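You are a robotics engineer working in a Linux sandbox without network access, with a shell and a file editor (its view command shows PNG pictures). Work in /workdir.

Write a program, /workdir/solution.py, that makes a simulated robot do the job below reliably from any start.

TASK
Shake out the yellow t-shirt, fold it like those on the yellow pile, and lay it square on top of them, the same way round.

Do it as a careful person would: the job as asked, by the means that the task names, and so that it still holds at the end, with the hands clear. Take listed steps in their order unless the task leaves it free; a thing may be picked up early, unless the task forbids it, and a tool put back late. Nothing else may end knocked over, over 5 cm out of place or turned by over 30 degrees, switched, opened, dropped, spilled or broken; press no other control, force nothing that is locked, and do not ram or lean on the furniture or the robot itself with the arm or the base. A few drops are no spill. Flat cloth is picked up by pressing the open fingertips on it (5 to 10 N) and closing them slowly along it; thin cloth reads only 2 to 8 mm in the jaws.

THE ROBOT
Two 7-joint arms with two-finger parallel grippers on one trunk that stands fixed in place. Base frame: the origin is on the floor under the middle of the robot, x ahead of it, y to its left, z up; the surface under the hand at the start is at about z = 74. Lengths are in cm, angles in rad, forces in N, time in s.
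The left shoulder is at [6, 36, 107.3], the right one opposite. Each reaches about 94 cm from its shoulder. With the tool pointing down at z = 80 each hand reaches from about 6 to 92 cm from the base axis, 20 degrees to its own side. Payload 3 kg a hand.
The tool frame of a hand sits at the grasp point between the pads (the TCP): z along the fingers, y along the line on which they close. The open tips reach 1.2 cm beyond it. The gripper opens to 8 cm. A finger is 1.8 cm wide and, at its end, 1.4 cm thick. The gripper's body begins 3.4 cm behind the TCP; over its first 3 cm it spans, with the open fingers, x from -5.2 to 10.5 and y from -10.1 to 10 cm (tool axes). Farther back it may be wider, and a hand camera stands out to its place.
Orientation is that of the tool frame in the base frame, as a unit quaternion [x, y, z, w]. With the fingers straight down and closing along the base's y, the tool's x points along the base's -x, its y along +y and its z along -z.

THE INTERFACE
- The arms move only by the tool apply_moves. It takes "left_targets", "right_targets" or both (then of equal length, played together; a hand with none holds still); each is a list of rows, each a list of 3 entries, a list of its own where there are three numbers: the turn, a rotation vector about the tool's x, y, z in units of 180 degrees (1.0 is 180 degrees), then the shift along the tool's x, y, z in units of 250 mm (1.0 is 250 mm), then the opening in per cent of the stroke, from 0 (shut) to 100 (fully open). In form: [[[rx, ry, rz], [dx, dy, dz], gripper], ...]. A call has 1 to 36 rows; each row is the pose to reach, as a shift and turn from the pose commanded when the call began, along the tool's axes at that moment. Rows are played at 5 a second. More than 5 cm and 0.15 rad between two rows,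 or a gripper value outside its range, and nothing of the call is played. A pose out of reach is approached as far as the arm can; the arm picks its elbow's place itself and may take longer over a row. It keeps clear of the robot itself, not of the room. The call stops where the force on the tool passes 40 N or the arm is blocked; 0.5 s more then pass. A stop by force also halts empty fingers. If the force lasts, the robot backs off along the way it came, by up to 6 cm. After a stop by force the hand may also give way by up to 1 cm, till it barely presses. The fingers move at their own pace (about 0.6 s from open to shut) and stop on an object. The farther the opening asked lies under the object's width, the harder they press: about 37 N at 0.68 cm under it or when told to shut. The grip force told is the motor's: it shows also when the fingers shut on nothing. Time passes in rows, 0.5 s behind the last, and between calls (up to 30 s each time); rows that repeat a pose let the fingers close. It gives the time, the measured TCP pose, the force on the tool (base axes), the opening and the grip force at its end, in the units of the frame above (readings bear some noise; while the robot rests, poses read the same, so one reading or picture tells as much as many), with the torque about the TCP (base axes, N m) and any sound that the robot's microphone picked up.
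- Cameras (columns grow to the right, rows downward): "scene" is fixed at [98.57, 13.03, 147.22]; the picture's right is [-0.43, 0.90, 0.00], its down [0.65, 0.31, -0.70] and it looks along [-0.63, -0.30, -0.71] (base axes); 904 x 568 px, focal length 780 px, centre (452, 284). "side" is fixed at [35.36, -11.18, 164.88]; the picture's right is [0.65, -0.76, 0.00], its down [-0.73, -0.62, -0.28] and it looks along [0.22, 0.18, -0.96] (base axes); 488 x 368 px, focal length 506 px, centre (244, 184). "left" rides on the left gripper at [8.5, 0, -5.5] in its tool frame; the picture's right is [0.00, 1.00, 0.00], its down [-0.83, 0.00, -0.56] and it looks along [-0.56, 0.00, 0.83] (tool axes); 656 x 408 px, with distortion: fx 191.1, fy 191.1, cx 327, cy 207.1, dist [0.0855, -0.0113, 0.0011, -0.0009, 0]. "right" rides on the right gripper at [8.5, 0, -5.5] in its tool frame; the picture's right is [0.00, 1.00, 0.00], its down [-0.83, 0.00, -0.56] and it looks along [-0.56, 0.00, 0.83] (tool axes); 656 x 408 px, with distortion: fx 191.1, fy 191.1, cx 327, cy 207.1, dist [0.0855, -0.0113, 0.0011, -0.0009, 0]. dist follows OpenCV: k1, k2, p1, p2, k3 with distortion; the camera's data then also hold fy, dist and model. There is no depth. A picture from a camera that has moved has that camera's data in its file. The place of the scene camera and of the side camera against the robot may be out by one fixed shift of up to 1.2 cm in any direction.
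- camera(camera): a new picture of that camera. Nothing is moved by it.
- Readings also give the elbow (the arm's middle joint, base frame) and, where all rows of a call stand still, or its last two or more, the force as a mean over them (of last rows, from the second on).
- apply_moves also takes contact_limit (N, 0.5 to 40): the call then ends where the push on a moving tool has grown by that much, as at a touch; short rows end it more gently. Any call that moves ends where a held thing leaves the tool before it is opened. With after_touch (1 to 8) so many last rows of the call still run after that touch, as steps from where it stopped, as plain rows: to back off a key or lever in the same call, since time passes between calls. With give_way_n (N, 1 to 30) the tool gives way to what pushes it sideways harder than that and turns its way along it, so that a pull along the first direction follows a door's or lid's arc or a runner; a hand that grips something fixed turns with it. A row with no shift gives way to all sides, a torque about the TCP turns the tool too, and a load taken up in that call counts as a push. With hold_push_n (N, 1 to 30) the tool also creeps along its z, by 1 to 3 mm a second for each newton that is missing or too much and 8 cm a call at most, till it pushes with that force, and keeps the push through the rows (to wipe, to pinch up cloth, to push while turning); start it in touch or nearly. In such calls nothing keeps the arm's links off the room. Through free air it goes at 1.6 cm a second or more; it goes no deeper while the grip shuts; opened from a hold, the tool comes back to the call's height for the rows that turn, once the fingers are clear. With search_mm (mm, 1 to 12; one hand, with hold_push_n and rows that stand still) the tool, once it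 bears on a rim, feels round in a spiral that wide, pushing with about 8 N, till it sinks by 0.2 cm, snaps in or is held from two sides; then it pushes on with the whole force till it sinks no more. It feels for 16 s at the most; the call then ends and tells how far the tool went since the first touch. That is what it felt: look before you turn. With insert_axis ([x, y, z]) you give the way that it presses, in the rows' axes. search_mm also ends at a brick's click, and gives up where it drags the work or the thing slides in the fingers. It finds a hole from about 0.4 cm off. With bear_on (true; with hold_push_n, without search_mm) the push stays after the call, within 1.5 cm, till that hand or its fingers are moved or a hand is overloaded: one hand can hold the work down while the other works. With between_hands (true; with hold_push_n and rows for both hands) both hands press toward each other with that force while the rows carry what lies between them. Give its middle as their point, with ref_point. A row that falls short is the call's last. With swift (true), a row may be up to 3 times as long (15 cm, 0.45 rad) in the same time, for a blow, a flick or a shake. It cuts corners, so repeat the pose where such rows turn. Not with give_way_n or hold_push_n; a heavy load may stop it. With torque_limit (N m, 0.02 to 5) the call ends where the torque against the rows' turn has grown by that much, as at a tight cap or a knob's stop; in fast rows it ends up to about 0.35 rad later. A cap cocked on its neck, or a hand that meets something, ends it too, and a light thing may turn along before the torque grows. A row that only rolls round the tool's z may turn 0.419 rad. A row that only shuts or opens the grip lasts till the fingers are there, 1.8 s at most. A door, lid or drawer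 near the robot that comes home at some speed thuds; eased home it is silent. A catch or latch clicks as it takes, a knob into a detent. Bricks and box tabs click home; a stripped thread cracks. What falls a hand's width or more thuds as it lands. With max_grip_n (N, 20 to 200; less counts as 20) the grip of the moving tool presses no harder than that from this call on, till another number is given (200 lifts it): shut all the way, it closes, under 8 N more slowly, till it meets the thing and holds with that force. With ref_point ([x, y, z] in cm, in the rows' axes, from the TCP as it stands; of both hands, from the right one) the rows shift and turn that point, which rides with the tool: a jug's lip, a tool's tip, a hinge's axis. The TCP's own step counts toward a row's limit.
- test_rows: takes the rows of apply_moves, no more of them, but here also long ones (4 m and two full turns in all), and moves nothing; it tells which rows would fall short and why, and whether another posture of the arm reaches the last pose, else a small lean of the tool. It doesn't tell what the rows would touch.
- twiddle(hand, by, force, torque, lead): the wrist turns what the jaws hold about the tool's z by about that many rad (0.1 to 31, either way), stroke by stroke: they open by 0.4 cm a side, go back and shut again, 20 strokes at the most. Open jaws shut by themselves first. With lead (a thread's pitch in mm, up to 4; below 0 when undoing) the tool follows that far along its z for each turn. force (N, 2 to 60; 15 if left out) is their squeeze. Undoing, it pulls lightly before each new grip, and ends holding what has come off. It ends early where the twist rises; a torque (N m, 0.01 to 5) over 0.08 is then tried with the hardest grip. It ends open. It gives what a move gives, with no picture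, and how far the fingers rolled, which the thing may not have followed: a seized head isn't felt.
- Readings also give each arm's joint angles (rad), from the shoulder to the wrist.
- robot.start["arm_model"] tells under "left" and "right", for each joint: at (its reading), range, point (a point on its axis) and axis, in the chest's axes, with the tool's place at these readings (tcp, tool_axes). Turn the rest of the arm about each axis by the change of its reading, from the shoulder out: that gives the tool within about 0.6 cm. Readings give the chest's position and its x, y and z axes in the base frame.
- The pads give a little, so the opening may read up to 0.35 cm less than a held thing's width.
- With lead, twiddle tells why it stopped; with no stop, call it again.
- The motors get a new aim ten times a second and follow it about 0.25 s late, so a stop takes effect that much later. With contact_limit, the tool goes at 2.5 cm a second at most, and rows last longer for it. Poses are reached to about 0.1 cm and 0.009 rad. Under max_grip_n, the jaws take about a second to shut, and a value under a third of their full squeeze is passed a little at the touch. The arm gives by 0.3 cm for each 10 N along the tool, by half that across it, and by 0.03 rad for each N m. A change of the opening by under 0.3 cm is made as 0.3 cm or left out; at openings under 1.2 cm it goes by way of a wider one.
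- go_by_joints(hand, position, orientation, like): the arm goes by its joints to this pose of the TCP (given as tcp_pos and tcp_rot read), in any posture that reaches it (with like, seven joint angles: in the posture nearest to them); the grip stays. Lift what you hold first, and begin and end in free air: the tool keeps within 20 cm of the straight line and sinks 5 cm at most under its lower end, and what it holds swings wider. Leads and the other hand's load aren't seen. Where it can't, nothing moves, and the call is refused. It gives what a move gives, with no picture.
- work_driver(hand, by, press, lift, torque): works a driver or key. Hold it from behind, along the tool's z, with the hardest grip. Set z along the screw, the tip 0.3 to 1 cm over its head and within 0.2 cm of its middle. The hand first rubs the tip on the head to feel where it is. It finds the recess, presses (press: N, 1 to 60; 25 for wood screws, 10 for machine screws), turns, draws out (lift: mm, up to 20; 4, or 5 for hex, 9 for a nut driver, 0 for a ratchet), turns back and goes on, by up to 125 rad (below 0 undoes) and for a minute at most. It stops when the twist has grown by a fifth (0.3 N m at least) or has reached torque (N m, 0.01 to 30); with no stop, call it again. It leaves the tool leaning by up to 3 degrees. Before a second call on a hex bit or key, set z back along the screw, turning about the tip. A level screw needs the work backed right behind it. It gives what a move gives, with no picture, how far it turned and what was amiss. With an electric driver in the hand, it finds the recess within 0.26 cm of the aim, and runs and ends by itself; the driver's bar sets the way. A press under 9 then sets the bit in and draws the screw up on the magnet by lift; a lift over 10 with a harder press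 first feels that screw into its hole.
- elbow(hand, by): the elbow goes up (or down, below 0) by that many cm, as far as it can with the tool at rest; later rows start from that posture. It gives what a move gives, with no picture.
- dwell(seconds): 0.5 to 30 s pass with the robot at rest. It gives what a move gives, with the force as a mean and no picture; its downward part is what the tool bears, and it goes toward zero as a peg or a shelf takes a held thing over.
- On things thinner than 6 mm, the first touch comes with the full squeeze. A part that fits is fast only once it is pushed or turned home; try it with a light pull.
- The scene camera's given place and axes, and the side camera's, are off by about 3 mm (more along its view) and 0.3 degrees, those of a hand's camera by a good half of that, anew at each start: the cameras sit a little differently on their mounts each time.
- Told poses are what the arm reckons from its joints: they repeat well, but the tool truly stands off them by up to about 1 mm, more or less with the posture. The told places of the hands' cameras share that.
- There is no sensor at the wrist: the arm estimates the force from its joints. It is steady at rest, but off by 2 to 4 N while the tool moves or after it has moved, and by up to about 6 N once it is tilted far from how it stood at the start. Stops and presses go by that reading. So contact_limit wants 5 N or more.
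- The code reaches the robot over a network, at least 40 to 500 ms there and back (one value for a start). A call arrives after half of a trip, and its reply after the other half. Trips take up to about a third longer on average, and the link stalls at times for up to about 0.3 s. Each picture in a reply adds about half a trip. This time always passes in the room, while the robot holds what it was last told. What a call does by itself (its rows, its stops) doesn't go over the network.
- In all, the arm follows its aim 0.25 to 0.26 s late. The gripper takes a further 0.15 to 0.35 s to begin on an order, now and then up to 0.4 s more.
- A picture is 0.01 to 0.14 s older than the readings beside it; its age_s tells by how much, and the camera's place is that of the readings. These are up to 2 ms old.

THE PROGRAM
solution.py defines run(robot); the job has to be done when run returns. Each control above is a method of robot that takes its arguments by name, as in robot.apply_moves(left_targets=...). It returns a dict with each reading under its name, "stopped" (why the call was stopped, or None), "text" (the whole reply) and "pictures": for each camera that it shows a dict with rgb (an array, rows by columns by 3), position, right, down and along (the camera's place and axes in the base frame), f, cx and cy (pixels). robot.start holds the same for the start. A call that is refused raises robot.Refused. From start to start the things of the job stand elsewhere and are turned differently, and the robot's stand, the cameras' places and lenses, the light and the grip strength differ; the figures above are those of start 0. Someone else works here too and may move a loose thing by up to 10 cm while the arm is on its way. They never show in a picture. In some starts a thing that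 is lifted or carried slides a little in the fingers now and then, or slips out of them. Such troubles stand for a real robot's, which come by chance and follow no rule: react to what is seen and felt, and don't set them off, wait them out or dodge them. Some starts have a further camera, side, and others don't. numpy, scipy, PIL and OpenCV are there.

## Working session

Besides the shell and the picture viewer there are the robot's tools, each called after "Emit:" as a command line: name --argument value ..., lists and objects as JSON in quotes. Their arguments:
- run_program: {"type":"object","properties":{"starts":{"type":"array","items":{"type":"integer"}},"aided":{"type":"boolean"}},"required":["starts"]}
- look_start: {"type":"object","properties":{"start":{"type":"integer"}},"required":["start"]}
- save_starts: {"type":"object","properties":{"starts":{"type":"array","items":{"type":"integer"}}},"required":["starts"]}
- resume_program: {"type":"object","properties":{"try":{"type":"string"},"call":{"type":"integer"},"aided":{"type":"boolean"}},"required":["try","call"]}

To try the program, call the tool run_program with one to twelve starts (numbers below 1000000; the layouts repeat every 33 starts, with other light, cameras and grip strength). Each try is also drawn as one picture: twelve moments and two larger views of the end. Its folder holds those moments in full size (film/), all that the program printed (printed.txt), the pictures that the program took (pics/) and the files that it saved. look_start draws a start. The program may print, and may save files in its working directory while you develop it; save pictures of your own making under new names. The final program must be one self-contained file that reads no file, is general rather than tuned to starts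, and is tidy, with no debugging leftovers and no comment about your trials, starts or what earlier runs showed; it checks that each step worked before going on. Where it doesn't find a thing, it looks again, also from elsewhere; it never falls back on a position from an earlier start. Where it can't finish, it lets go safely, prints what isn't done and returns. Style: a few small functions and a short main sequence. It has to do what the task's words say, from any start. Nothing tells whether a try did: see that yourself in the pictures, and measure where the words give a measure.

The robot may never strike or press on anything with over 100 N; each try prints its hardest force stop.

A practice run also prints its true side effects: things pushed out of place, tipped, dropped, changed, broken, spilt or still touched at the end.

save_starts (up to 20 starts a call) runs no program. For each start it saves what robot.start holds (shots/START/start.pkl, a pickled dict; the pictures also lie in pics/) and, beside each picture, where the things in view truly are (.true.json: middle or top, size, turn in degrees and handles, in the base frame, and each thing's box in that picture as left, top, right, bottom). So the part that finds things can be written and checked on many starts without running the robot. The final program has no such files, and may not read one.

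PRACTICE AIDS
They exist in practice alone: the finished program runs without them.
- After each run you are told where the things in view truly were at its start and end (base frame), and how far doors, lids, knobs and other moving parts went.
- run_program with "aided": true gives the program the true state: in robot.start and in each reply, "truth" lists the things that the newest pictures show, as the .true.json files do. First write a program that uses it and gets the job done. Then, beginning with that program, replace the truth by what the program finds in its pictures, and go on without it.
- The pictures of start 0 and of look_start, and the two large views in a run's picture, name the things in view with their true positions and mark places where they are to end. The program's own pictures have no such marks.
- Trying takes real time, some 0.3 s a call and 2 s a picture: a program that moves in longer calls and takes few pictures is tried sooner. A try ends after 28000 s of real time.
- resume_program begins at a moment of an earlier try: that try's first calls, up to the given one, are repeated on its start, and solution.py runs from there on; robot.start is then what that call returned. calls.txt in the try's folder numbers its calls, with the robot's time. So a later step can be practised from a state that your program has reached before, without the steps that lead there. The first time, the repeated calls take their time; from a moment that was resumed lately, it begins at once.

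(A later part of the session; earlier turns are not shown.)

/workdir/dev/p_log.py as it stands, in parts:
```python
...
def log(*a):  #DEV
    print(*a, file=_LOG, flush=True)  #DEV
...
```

View /workdir/viz/a.png

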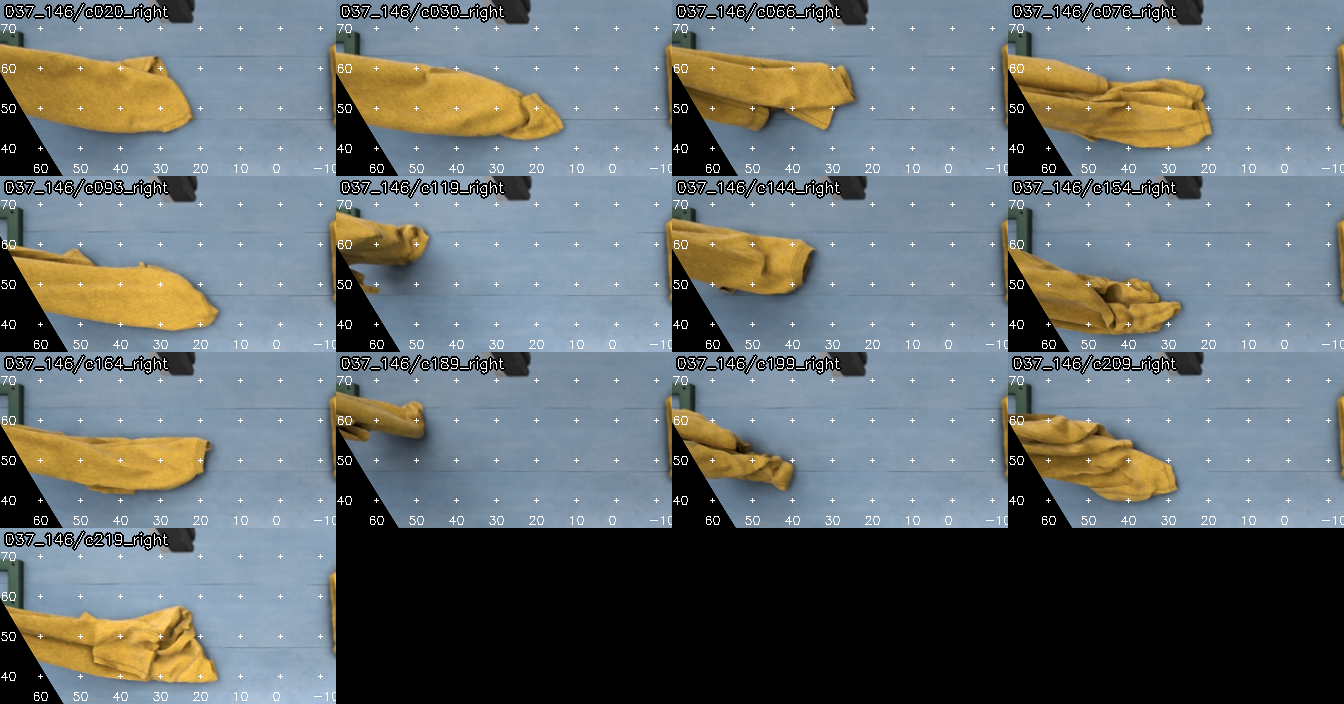

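```bash
cd /workdir; cat > /tmp/t34.py <<'E'
import re,glob,collections
rows=[]
for d in sorted(glob.glob('/workdir/runs/025_*')+glob.glob('/workdir/runs/03[1257]_*')):
    L=[l for l in open(d+'/log.txt') if re.match(r'\[\d+\] t=',l)]
    T=[float(re.search(r't=([\d.]+)',l)[1]) for l in L]
    for i,l in enumerate(L):
        if 'hold_push_n' in l:
            j=i+1 if 'STOP' in l and i+1<len(L) else i
            for h in 'lr':
                m=re.search(rf' {h}:\[[^\]]*, ([\d.]+)\].*?F\[[^\]]*, ([-\d.]+)\] o([\d.]+)',L[j])
                if not m: continue
                seq=[];slip=''
                for x in L[j+1:j+9]:
                    mm=re.search(rf' {h}:\[.*? o([\d.]+)',x)
                    if mm:
                        if float(mm[1])>2: break
                        seq.append(mm[1])
                        if float(mm[1])<0.06: slip='SLIP'; break
                rows.append((round(T[j]-T[i-1],1),d[14:],h,m[1],m[2],m[3],' '.join(seq[:3]),slip,'stop' if j>i else '', 'two' if ' l:' in l and ' r:' in l else ''))
print(len(rows))
for r in sorted(rows):
    if r[0]>6.5 or r[7]: print(*r)
E
python3 /tmp/t34.py
```

```text
1073
3.5 031_start58 l 75.2 2.0 0.0 0.0 SLIP stop 
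6.7 032_start70 l 75.9 8.6 0.45 0.44 0.43 0.43   two
6.7 032_start70 r 75.9 7.0 0.68 0.66 0.65 0.65   two
6.8 035_start116 l 75.5 7.0 0.4 0.4 0.36 0.36   two
6.8 035_start116 r 75.5 5.8 0.4 0.4 0.4 0.36   two
7.7 032_start81 r 75.5 8.5 0.7 0.36   
7.8 025_start3 r 75.4 6.7 0.67 0.42   
7.8 031_start58 l 76.2 6.8 0.87 0.72 0.49 0.49   
7.8 035_start114 l 75.5 7.1 0.4 0.4 0.36 0.36   
8.0 025_start3 l 75.7 7.0 0.74 0.38 0.38 0.38   
8.0 025_start7 l 75.5 6.8 0.82 0.43 0.46 0.46   
8.0 025_start7 r 75.6 7.6 0.66 0.4 0.4 0.36   
8.0 031_start36 l 75.5 7.0 0.57 0.34 0.34 0.34   
8.0 031_start58 l 75.8 6.9 0.38 0.35 0.35 0.35   
8.0 032_start81 l 75.5 7.1 0.63 0.33 0.34 0.33   two
8.0 032_start81 l 75.6 7.3 0.7 0.42 0.41 0.41   
8.0 032_start81 r 75.5 6.8 0.59 0.34 0.34 0.34   two
8.0 032_start91 r 75.6 7.2 0.7 0.42   
8.0 035_start106 l 75.5 6.8 0.69 0.32 0.32 0.3   two
8.0 035_start106 l 75.6 7.2 0.86 0.5 0.5 0.5   
8.0 035_start106 r 75.5 7.0 0.35 0.35   
8.0 035_start106 r 75.5 7.6 0.34 0.34 0.34 0.34   two
8.0 035_start111 l 75.6 5.9 0.53 0.32 0.32 0.32   two
8.0 035_start111 r 75.5 6.6 0.34 0.34 0.34 0.34   two
8.0 037_start146 l 75.4 5.4 0.73 0.66 0.66 0.66   
8.0 037_start157 l 75.5 8.3 0.78 0.51 0.48 0.48   
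8.1 025_start10 l 75.5 6.7 0.74 0.38 0.38 0.38   
8.1 031_start43 l 75.4 8.7 0.86 0.53 0.51 0.51   
8.1 031_start57 l 75.8 7.2 0.74 0.46 0.46 0.46   
8.1 032_start70 r 75.5 7.7 0.68 0.64   
8.1 032_start83 l 75.6 6.8 0.62 0.38 0.36 0.36   
8.1 035_start103 l 75.2 0.8 0.38 0.38 0.38 0.38  stop 
8.1 035_start103 l 75.5 6.7 0.34 0.34 0.34 0.34   
8.1 035_start103 l 75.7 7.3 0.68 0.61 0.61 0.61   
8.1 035_start103 r 75.6 6.4 0.8 0.76   
8.1 035_start106 l 75.9 6.9 0.8 0.42 0.42 0.42   
8.1 035_start114 l 75.2 -1.3 0.59 0.4 0.4 0.4  stop 
8.1 035_start132 l 75.4 7.0 0.73 0.33 0.33 0.33   
8.1 035_start132 l 75.5 6.0 0.66 0.63 0.63 0.63   
8.1 037_start138 l 75.5 7.3 0.24 0.24 0.24 0.24   two
8.1 037_start138 r 75.4 6.8 0.68 0.32 0.32 0.32   two
8.2 025_start17 l 76.9 6.9 0.68 0.36 0.36 0.36   
8.2 025_start25 l 75.5 7.1 0.67 0.64 0.61 0.61   
8.2 031_start40 r 75.5 7.1 0.63 0.56   
8.2 031_start58 l 75.4 6.6 0.75 0.38 0.38 0.38   
8.2 031_start58 l 75.7 6.5 0.78 0.38 0.35 0.35   
8.2 032_start60 l 75.5 7.9 0.63 0.26 0.26 0.26   
8.2 032_start60 l 75.6 7.1 0.7 0.67 0.63 0.63   
8.2 032_start81 l 75.5 8.0 0.38 0.38 0.38 0.38   two
8.2 032_start81 r 75.5 5.2 0.55 0.38 0.37 0.36   two
8.2 035_start103 l 75.6 7.0 0.68 0.34 0.34 0.34   
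8.2 035_start106 r 75.8 7.3 0.9 0.51   
8.2 035_start123 r 75.6 7.1 0.89 0.46   
8.2 037_start133 r 75.5 8.4 0.58 0.4   
8.2 037_start146 l 75.7 7.5 0.7 0.0 SLIP  
8.2 037_start146 r 75.4 6.9 0.66 0.38 0.38 0.38   
8.3 025_start17 l 75.4 6.9 0.24 0.24 0.24 0.24   
8.3 025_start7 l 75.2 1.7 0.4 0.4 0.4 0.4  stop 
8.3 031_start48 r 75.7 7.2 0.72 0.65   
8.3 032_start73 l 75.7 7.2 0.69 0.42 0.42 0.42   
8.3 035_start111 l 76.1 6.9 0.82 0.73 0.72 0.73   
8.3 037_start133 l 75.7 6.8 0.86 0.5 0.5 0.5   
8.3 037_start133 r 75.5 6.6 0.65 0.4   
8.3 037_start133 r 75.7 7.2 0.76 0.65   
8.3 037_start139 l 75.4 7.0 0.7 0.45 0.45 0.45   
8.4 025_start19 l 75.5 7.2 0.88 0.38 0.38 0.38   two
8.4 025_start19 r 75.5 7.1 0.38 0.35 0.38 0.38   two
8.4 025_start3 l 75.5 6.9 0.61 0.54 0.54 0.54   
8.4 025_start3 l 75.8 6.8 0.61 0.38 0.38 0.38   
8.4 031_start40 l 75.5 7.3 0.73 0.3 0.3 0.3   
8.4 032_start81 r 75.6 7.4 0.62 0.35   
8.4 032_start83 l 75.6 7.0 0.68 0.48 0.48 0.46   
8.4 035_start106 l 75.7 7.0 0.78 0.43 0.43 0.45   
8.4 035_start106 r 75.6 7.2 0.72 0.3   
8.4 035_start114 l 75.6 7.3 0.79 0.76 0.73 0.73   
8.4 035_start123 r 75.8 6.8 0.86 0.46   
8.4 037_start133 r 75.5 7.7 0.58 0.4 0.4 0.4   
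8.4 037_start146 l 75.6 6.8 0.88 0.77 0.73 0.73   
8.4 037_start146 l 75.6 7.0 0.84 0.32 0.32 0.32   
8.4 037_start146 r 75.4 7.0 0.73 0.66   
8.4 037_start155 l 75.6 6.7 0.65 0.62 0.62 0.62   
8.4 037_start158 r 75.5 6.6 0.36 0.35   
8.5 025_start12 r 75.5 6.9 0.56 0.55   
8.5 025_start19 r 75.5 5.9 0.82 0.35 0.35 0.38   
8.5 031_start43 l 75.4 4.1 0.68 0.68 0.49 0.49   
8.5 031_start43 r 75.5 7.0 0.7 0.46   
8.5 031_start48 l 75.7 7.3 0.72 0.65 0.65 0.65   
8.5 032_start49 l 75.6 7.1 0.83 0.51 0.51 0.51   two
8.5 032_start49 r 75.5 6.7 0.38 0.37 0.37 0.37   two
8.5 032_start81 l 75.6 6.1 0.82 0.43 0.42 0.42   
8.5 035_start114 l 75.5 7.3 0.82 0.73 0.49 0.49   
8.5 035_start116 r 75.5 6.9 0.59 0.36   
8.5 035_start123 l 75.5 6.6 0.32 0.32 0.32 0.32   
8.5 037_start136 r 75.6 7.7 0.34 0.34 0.34 0.34   
8.5 037_start138 l 75.6 7.2 0.72 0.64 0.64 0.64   
8.5 037_start138 r 75.4 7.0 0.56 0.36   
8.5 037_start149 l 75.5 7.7 0.71 0.68 0.65 0.47   
8.5 037_start152 l 75.6 8.1 0.78 0.49 0.47 0.47   
8.6 025_start24 l 75.8 7.2 0.78 0.7 0.7 0.7   
8.6 025_start29 l 75.6 6.5 0.68 0.66 0.66 0.66   
8.6 031_start40 l 75.4 6.9 0.76 0.69 0.69 0.53   
8.6 031_start40 l 75.5 7.2 0.79 0.69 0.69 0.69   
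8.6 032_start81 r 75.5 6.8 0.56 0.36 0.36 0.36   
8.6 032_start81 r 75.6 7.3 0.62 0.37   
8.6 035_start103 l 75.5 6.8 0.3 0.3 0.3 0.3   two
8.6 035_start103 r 75.5 8.2 0.27 0.27 0.27 0.27   two
8.6 035_start103 r 75.6 6.2 0.72 0.61   
8.6 035_start103 r 75.7 6.9 0.76 0.72   
8.6 035_start106 l 75.5 7.0 0.7 0.48 0.48 0.48   
8.6 035_start106 l 75.5 7.4 0.78 0.3 0.3 0.3   
8.6 035_start106 l 75.6 7.0 0.83 0.48 0.48 0.46   two
8.6 035_start106 l 75.7 6.4 0.67 0.62 0.62 0.62   
8.6 035_start106 r 75.5 6.9 0.35 0.35 0.35 0.35   two
8.6 035_start106 r 75.6 7.0 0.83 0.46   
8.6 035_start116 l 75.9 9.6 0.69 0.66 0.66 0.66   two
8.6 035_start116 r 75.9 8.8 0.66 0.66 0.63 0.63   two
8.6 035_start122 l 75.4 6.1 0.72 0.48 0.48 0.48   
8.6 035_start122 l 75.5 8.0 0.24 0.24 0.24 0.24   
8.6 037_start133 l 75.5 5.9 0.61 0.36 0.36 0.36   two
8.6 037_start133 r 75.5 7.2 0.32 0.32 0.32 0.32   two
8.6 037_start146 r 75.5 5.9 0.77 0.0 SLIP  
8.7 025_start7 l 75.5 7.0 0.82 0.36 0.36 0.36   two
8.7 025_start7 r 75.5 6.8 0.3 0.3 0.3 0.3   two
8.7 025_start7 r 75.6 7.1 0.76 0.69   
8.7 025_start7 r 76.0 6.9 0.73 0.63   
8.7 031_start40 l 75.5 6.8 0.86 0.73 0.73 0.73   
8.7 031_start43 l 75.2 1.3 0.44 0.44 0.44 0.44  stop 
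8.7 032_start38 l 75.5 7.4 0.9 0.55 0.55 0.55   
8.7 032_start46 l 75.6 6.9 0.74 0.7 0.68 0.68   
8.7 032_start49 l 75.5 7.3 0.7 0.66 0.66 0.66   
8.7 032_start70 l 75.8 6.4 0.85 0.81 0.79 0.79   
8.7 035_start103 l 75.9 8.6 0.68 0.65 0.65 0.65   two
8.7 035_start103 r 75.9 7.5 0.76 0.72 0.72 0.72   two
8.7 035_start106 l 75.7 6.7 0.58 0.51 0.51 0.51   
8.7 035_start106 r 75.5 6.0 0.9 0.58   
8.7 035_start122 l 75.7 6.8 0.76 0.46 0.46 0.44   two
8.7 035_start122 r 75.5 6.8 0.36 0.36 0.36 0.34   two
8.7 035_start123 l 75.6 7.1 0.86 0.57 0.57 0.57   
8.7 035_start124 l 75.6 8.6 0.79 0.48 0.47 0.46   
8.7 037_start133 l 75.8 7.8 0.68 0.68 0.65 0.65   two
8.7 037_start133 r 75.5 6.8 0.68 0.43   
8.7 037_start133 r 75.5 6.9 0.58 0.36   
8.7 037_start133 r 75.5 7.2 0.58 0.4 0.4 0.4   
8.7 037_start133 r 75.9 9.0 0.68 0.68 0.68 0.68   two
8.7 037_start146 l 75.5 6.9 0.73 0.7 0.7 0.7   
8.7 037_start146 r 75.4 7.0 0.7 0.0 SLIP  
8.8 025_start19 l 75.2 0.0 0.65 0.62 0.62 0.6  stop 
8.8 025_start24 l 75.5 7.6 0.74 0.35 0.35 0.35   
8.8 025_start24 l 75.9 10.1 0.51 0.51 0.51 0.51   two
8.8 025_start24 r 76.0 11.6 0.35 0.35 0.35 0.35   two
8.8 025_start4 l 75.5 7.4 0.72 0.68 0.68 0.68   
8.8 031_start40 l 75.5 7.3 0.73 0.36 0.36 0.36   two
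8.8 031_start40 r 75.4 7.4 0.76 0.4 0.4 0.4   two
8.8 031_start58 r 75.4 8.2 0.75 0.52   
8.8 031_start58 r 75.6 6.6 0.81 0.49   
8.8 032_start38 l 75.5 7.1 0.47 0.43 0.43 0.43   two
8.8 032_start38 r 75.5 7.1 0.78 0.35 0.35 0.35   two
8.8 032_start73 l 75.7 6.9 0.8 0.76 0.76 0.76   
8.8 032_start81 l 75.8 6.8 0.75 0.32 0.31 0.32   
8.8 035_start102 l 75.9 7.9 0.76 0.7 0.64 0.64   two
8.8 035_start102 r 75.9 8.8 0.76 0.73 0.73 0.73   two
8.8 035_start103 l 75.6 7.0 0.72 0.42 0.46 0.46   
8.8 035_start106 l 75.6 6.6 0.83 0.5 0.5 0.5   
8.8 035_start106 r 75.8 7.6 0.8 0.51   
8.8 035_start122 l 75.5 7.1 0.32 0.3 0.28 0.28   
8.8 035_start122 l 75.5 8.1 0.84 0.44 0.42 0.42   
8.8 035_start122 r 75.7 7.8 0.88 0.56   
8.8 035_start123 r 75.8 7.1 0.73 0.35   
8.8 037_start157 l 75.6 6.1 0.85 0.51 0.51 0.48   two
8.8 037_start157 r 75.5 6.5 0.39 0.39 0.39 0.39   two
8.9 025_start12 l 75.6 7.1 0.81 0.71 0.71 0.71   
8.9 025_start12 r 75.6 7.2 0.71 0.69   
8.9 025_start19 l 75.5 7.1 0.88 0.53 0.53 0.53   
8.9 025_start19 r 75.4 7.3 0.85 0.35   
8.9 025_start24 l 75.5 7.1 0.31 0.31 0.31 0.31   two
8.9 025_start24 r 75.5 7.3 0.31 0.31 0.31 0.31   two
8.9 031_start33 l 75.8 8.9 0.61 0.61 0.51 0.51   two
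8.9 031_start33 r 76.0 8.6 0.7 0.67 0.64 0.64   two
8.9 031_start37 l 75.4 7.3 0.67 0.44 0.44 0.44   
8.9 031_start40 l 75.4 7.0 0.36 0.36 0.36 0.36   two
8.9 031_start40 r 75.4 6.9 0.59 0.33 0.33 0.33   two
8.9 031_start48 r 75.4 7.1 0.34 0.34 0.34 0.34   
8.9 031_start57 l 75.4 7.8 0.71 0.35 0.35 0.35   two
8.9 031_start57 r 75.5 6.9 0.35 0.35 0.35 0.35   two
8.9 031_start62 l 75.6 6.6 0.7 0.67 0.67 0.64   two
8.9 031_start62 l 75.6 7.0 0.74 0.7 0.69 0.69   
8.9 031_start62 r 75.4 6.8 0.38 0.38 0.38 0.38   two
8.9 032_start38 r 75.6 7.0 0.62 0.35 0.35 0.35   
8.9 032_start70 l 75.5 5.7 0.34 0.33 0.33 0.33   
8.9 032_start83 l 75.8 7.0 0.8 0.76 0.72 0.72   two
8.9 032_start83 r 75.5 6.7 0.32 0.32 0.32 0.32   two
8.9 035_start114 r 75.6 7.3 0.86 0.79   
8.9 035_start123 l 75.6 6.9 0.89 0.59 0.59 0.59   
8.9 035_start123 l 75.9 9.6 0.65 0.62 0.59 0.59   two
8.9 035_start123 r 75.9 6.9 0.81 0.46   
8.9 035_start123 r 76.0 9.2 0.73 0.65 0.62 0.62   two
8.9 035_start124 l 75.9 9.5 0.76 0.68 0.66 0.66   two
8.9 035_start124 r 75.9 8.3 0.74 0.73 0.7 0.7   two
8.9 035_start132 l 75.4 7.1 0.73 0.4 0.4 0.36   two
8.9 035_start132 r 75.4 7.4 0.36 0.36 0.36 0.36   two
8.9 037_start143 l 75.8 9.6 0.61 0.61 0.54 0.54   two
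8.9 037_start143 r 75.9 8.8 0.72 0.65 0.65 0.65   two
9.0 025_start15 l 75.5 6.2 0.75 0.38 0.38 0.38   two
9.0 025_start15 r 75.4 7.4 0.35 0.35 0.35 0.35   two
9.0 025_start19 r 75.5 6.0 0.8 0.3 0.3 0.3   
9.0 025_start19 r 75.5 6.8 0.88 0.4   
9.0 031_start36 l 75.6 7.0 0.78 0.73 0.7 0.52   
9.0 031_start36 l 75.9 9.0 0.73 0.7 0.68 0.68   two
9.0 031_start36 r 75.9 8.9 0.68 0.65 0.62 0.62   two
9.0 031_start58 l 75.5 6.8 0.26 0.26 0.26 0.26   
9.0 031_start62 l 75.9 8.6 0.66 0.66 0.61 0.61   two
9.0 031_start62 r 75.8 9.1 0.64 0.62 0.62 0.62   two
9.0 032_start53 l 75.9 10.1 0.65 0.61 0.49 0.49   two
9.0 032_start53 r 75.9 7.8 0.68 0.65 0.65 0.65   two
9.0 032_start59 l 75.8 9.7 0.67 0.65 0.62 0.62   two
9.0 032_start59 r 75.9 7.7 0.7 0.67 0.63 0.63   two
9.0 032_start70 l 75.7 7.1 0.81 0.75 0.75 0.75   
9.0 032_start73 r 75.7 6.9 0.73 0.48   
9.0 032_start91 l 75.5 6.2 0.86 0.53 0.51 0.51   
9.0 032_start91 l 75.6 7.1 0.84 0.49 0.49 0.49   
9.0 035_start103 r 75.4 6.9 0.34 0.34   
9.0 035_start111 l 75.6 6.0 0.49 0.49 0.49 0.48   
9.0 035_start111 l 75.9 6.9 0.72 0.69 0.69 0.72   two
9.0 035_start111 r 75.5 7.0 0.34 0.34 0.34 0.34   two
9.0 035_start114 l 75.6 7.0 0.82 0.79 0.79 0.79   
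9.0 035_start114 l 75.8 8.5 0.59 0.49 0.49 0.49   two
9.0 035_start114 r 75.8 8.7 0.66 0.63 0.63 0.63   two
9.0 035_start118 l 75.9 8.7 0.61 0.52 0.5 0.5   two
9.0 035_start118 r 75.9 8.4 0.74 0.72 0.7 0.7   two
9.0 035_start132 r 75.4 6.8 0.76 0.33 0.33 0.33   
9.0 037_start139 l 75.9 8.8 0.64 0.64 0.61 0.61   two
9.0 037_start139 r 75.9 8.3 0.67 0.64 0.61 0.61   two
9.0 037_start146 l 75.9 9.9 0.73 0.7 0.66 0.66   two
9.0 037_start146 r 75.8 8.1 0.84 0.73 0.73 0.73   two
9.1 025_start12 l 75.5 7.1 0.74 0.69 0.69 0.69   
9.1 025_start17 l 76.0 11.5 0.24 0.24 0.24 0.24   two
9.1 025_start17 r 76.3 10.4 0.36 0.36 0.32 0.32   two
9.1 025_start24 l 75.5 7.1 0.86 0.82 0.82 0.82   
9.1 031_start43 l 75.9 9.0 0.74 0.72 0.7 0.7   two
9.1 031_start43 r 75.9 8.0 0.7 0.67 0.65 0.65   two
9.1 032_start59 l 75.5 6.7 0.85 0.78 0.77 0.75   
9.1 032_start73 l 75.5 7.3 0.32 0.29 0.29 0.32   
9.1 032_start83 l 75.5 7.5 0.3 0.28 0.28 0.28   two
9.1 032_start83 r 75.5 7.4 0.36 0.36 0.36 0.36   two
9.1 035_start106 r 75.6 7.9 0.8 0.0 SLIP  
9.1 035_start114 l 75.5 6.4 0.36 0.36 0.36 0.36   two
9.1 035_start114 l 76.2 6.9 0.89 0.82 0.76 0.76   
9.1 035_start114 r 75.5 6.4 0.4 0.4 0.4 0.4   two
9.1 035_start116 l 75.6 6.8 0.73 0.69 0.69 0.69   
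9.1 035_start123 l 75.7 7.2 0.89 0.38 0.38 0.41   
9.1 035_start123 r 75.8 7.1 0.84 0.32   
9.1 037_start133 l 75.5 6.0 0.68 0.36 0.36 0.36   two
9.1 037_start133 r 75.5 7.2 0.4 0.4 0.4 0.4   two
9.2 025_start0 l 75.8 10.5 0.7 0.68 0.65 0.65   two
9.2 025_start0 r 75.8 12.0 0.4 0.4 0.4 0.4   two
9.2 025_start29 l 75.9 10.6 0.66 0.64 0.48 0.46   two
9.2 025_start29 r 75.9 10.8 0.48 0.48 0.48 0.51   two
9.2 031_start52 r 75.8 7.0 0.8 0.4   
9.2 031_start57 l 75.8 9.9 0.64 0.64 0.62 0.62   two
9.2 031_start57 r 75.9 9.4 0.46 0.46 0.44 0.44   two
9.2 032_start70 l 75.8 6.7 0.75 0.69 0.68 0.68   
9.2 032_start73 l 75.5 7.3 0.86 0.8 0.78 0.78   
9.2 032_start73 l 75.8 7.2 0.69 0.65 0.65 0.65   
9.2 032_start91 l 75.8 8.2 0.74 0.7 0.67 0.67   two
9.2 032_start91 r 75.8 9.2 0.72 0.7 0.68 0.68   two
9.2 037_start133 l 75.4 6.8 0.68 0.4 0.36 0.36   
9.2 037_start133 l 75.5 7.7 0.68 0.68 0.65 0.65   
9.2 037_start155 l 75.9 8.3 0.62 0.62 0.5 0.5   two
9.2 037_start155 r 75.9 7.9 0.65 0.65 0.62 0.62   two
9.3 025_start12 l 76.2 6.3 0.84 0.43 0.43 0.42   
9.3 031_start40 r 75.4 7.0 0.76 0.4   
9.3 031_start43 l 75.5 7.4 0.78 0.34 0.34 0.32   two
9.3 031_start43 r 75.5 7.2 0.36 0.36 0.36 0.36   two
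9.3 031_start48 l 75.6 6.8 0.76 0.72 0.72 0.72   
9.3 032_start60 l 75.9 7.5 0.63 0.63 0.55 0.55   two
9.3 032_start60 r 75.9 8.7 0.7 0.63 0.63 0.63   two
9.3 035_start102 l 75.5 8.0 0.78 0.34 0.34 0.34   two
9.3 035_start102 r 75.5 7.2 0.39 0.39 0.39 0.39   two
9.3 035_start114 l 75.7 5.8 0.79 0.73 0.73 0.46   two
9.3 035_start114 r 75.5 6.8 0.4 0.4 0.4 0.4   two
9.3 037_start157 l 75.9 7.3 0.69 0.69 0.62 0.62   two
9.3 037_start157 r 75.9 9.5 0.64 0.62 0.62 0.62   two
9.3 037_start158 l 75.9 8.9 0.67 0.66 0.62 0.62   two
9.3 037_start158 r 75.8 8.8 0.72 0.7 0.68 0.68   two
9.4 031_start52 l 75.9 9.3 0.62 0.62 0.52 0.52   two
9.4 031_start52 r 75.9 8.5 0.54 0.54 0.52 0.52   two
9.4 031_start58 l 75.4 8.6 0.23 0.23 0.2 0.2   
9.4 035_start103 l 75.4 6.4 0.3 0.3 0.3 0.3   two
9.4 035_start103 r 75.5 7.2 0.34 0.34 0.34 0.34   two
9.5 025_start15 l 75.8 10.9 0.7 0.67 0.62 0.64   two
9.5 025_start15 r 75.9 9.6 0.51 0.51 0.51 0.51   two
9.5 025_start7 l 76.0 12.2 0.43 0.4 0.4 0.36   two
9.5 025_start7 r 76.1 9.5 0.36 0.36 0.36 0.4   two
9.5 032_start49 l 75.9 8.1 0.61 0.61 0.51 0.51   two
9.5 032_start49 r 75.9 8.6 0.67 0.64 0.62 0.62   two
9.5 032_start73 l 75.9 8.9 0.65 0.65 0.63 0.63   two
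9.5 032_start73 r 75.9 10.1 0.76 0.69 0.65 0.65   two
9.5 032_start83 r 75.5 6.0 0.36 0.34   
9.5 035_start103 r 75.8 3.5 0.72 0.68  stop 
9.6 031_start45 l 75.9 7.6 0.7 0.68 0.65 0.65   two
9.6 031_start45 r 75.9 8.5 0.7 0.65 0.63 0.63   two
9.6 037_start162 l 75.9 9.4 0.71 0.68 0.65 0.65   two
9.6 037_start162 r 75.8 9.4 0.68 0.68 0.65 0.65   two
9.7 031_start40 l 75.8 8.5 0.66 0.63 0.49 0.49   two
9.7 031_start40 r 75.8 7.9 0.76 0.69 0.69 0.69   two
9.7 032_start38 l 75.9 7.0 0.86 0.82 0.78 0.78   two
9.7 032_start38 r 76.0 8.3 0.82 0.7 0.7 0.7   two
9.7 032_start83 l 75.9 3.3 0.64 0.48 0.48 0.48  stop 
9.7 032_start91 l 75.5 6.7 0.36 0.34 0.34 0.34   two
9.7 032_start91 r 75.5 8.2 0.78 0.36 0.38 0.38   two
9.8 025_start12 r 80.0 4.2 0.69 0.67 0.66  stop 
9.8 032_start46 l 75.9 8.2 0.68 0.62 0.6 0.6   two
9.8 032_start46 r 75.8 8.3 0.48 0.48 0.44 0.44   two
9.8 037_start149 l 75.9 7.0 0.78 0.74 0.68 0.68   two
9.8 037_start149 r 75.9 9.1 0.62 0.62 0.5 0.5   two
10.0 025_start12 l 75.9 10.1 0.64 0.63 0.62 0.62   two
10.0 025_start12 r 76.0 10.9 0.49 0.5 0.49 0.49   two
10.0 025_start4 l 75.9 10.8 0.52 0.52 0.48 0.48   two
10.0 025_start4 r 76.0 11.0 0.44 0.44 0.4 0.48   two
10.0 032_start59 l 75.3 7.2 0.28 0.28 0.28 0.28   two
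10.0 032_start59 r 75.5 6.8 0.43 0.41 0.41 0.42   two
10.0 032_start70 l 75.5 7.6 0.34 0.33 0.34 0.33   two
10.0 032_start70 r 75.5 8.0 0.33 0.33 0.33 0.33   two
10.1 035_start106 l 75.9 9.5 0.62 0.46 0.46 0.46   two
10.1 035_start106 r 75.9 8.4 0.67 0.66 0.64 0.64   two
10.1 037_start136 l 75.9 9.6 0.78 0.75 0.73 0.73   two
10.1 037_start136 r 75.9 9.3 0.71 0.65 0.63 0.63   two
10.1 037_start152 l 75.9 9.4 0.73 0.7 0.65 0.65   two
10.1 037_start152 r 75.8 8.3 0.7 0.68 0.68 0.68   two
10.2 031_start50 l 75.8 9.0 0.76 0.72 0.68 0.68   two
10.2 031_start50 r 75.9 9.1 0.65 0.65 0.65 0.65   two
10.4 035_start122 l 75.9 3.2 0.64 0.64 0.62 0.62  stop two
10.4 035_start122 r 75.9 3.5 0.6 0.6 0.52 0.52  stop two
10.4 037_start138 l 76.0 2.9 0.68 0.64 0.64 0.64  stop two
10.4 037_start138 r 75.9 3.5 0.64 0.64 0.64 0.64  stop two
10.6 025_start19 l 75.9 11.4 0.85 0.75 0.75 0.75   two
10.6 025_start19 r 75.9 10.2 0.75 0.72 0.68 0.7   two
12.8 037_start158 l 75.4 8.4 0.25 0.25 0.25 0.25   two
12.8 037_start158 r 75.5 7.1 0.32 0.32 0.32 0.31   two
13.8 032_start53 l 75.5 10.2 0.34 0.34 0.34 0.34   two
13.8 032_start53 r 75.5 7.3 0.34 0.34 0.34 0.34   two
13.8 035_start111 l 76.0 8.9 0.6 0.54 0.53 0.53   two
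13.8 035_start111 r 76.0 8.4 0.63 0.6 0.52 0.52   two
14.0 025_start24 l 75.9 12.4 0.47 0.47 0.43 0.43   two
14.0 025_start24 r 76.0 10.7 0.62 0.62 0.51 0.51   two
14.1 031_start52 l 75.9 9.4 0.5 0.5 0.48 0.48   two
14.1 031_start52 r 75.9 8.6 0.64 0.62 0.6 0.6   two
14.2 032_start69 l 75.9 8.9 0.54 0.54 0.51 0.51   two
14.2 032_start69 r 75.9 8.3 0.63 0.63 0.6 0.6   two
14.5 032_start81 l 75.9 8.2 0.74 0.73 0.68 0.68   two
14.5 032_start81 r 75.9 8.5 0.69 0.67 0.65 0.65   two
14.6 025_start10 l 75.9 4.5 0.5 0.5 0.48 0.48  stop two
14.6 025_start10 r 76.0 4.5 0.65 0.62 0.6 0.62  stop two
```

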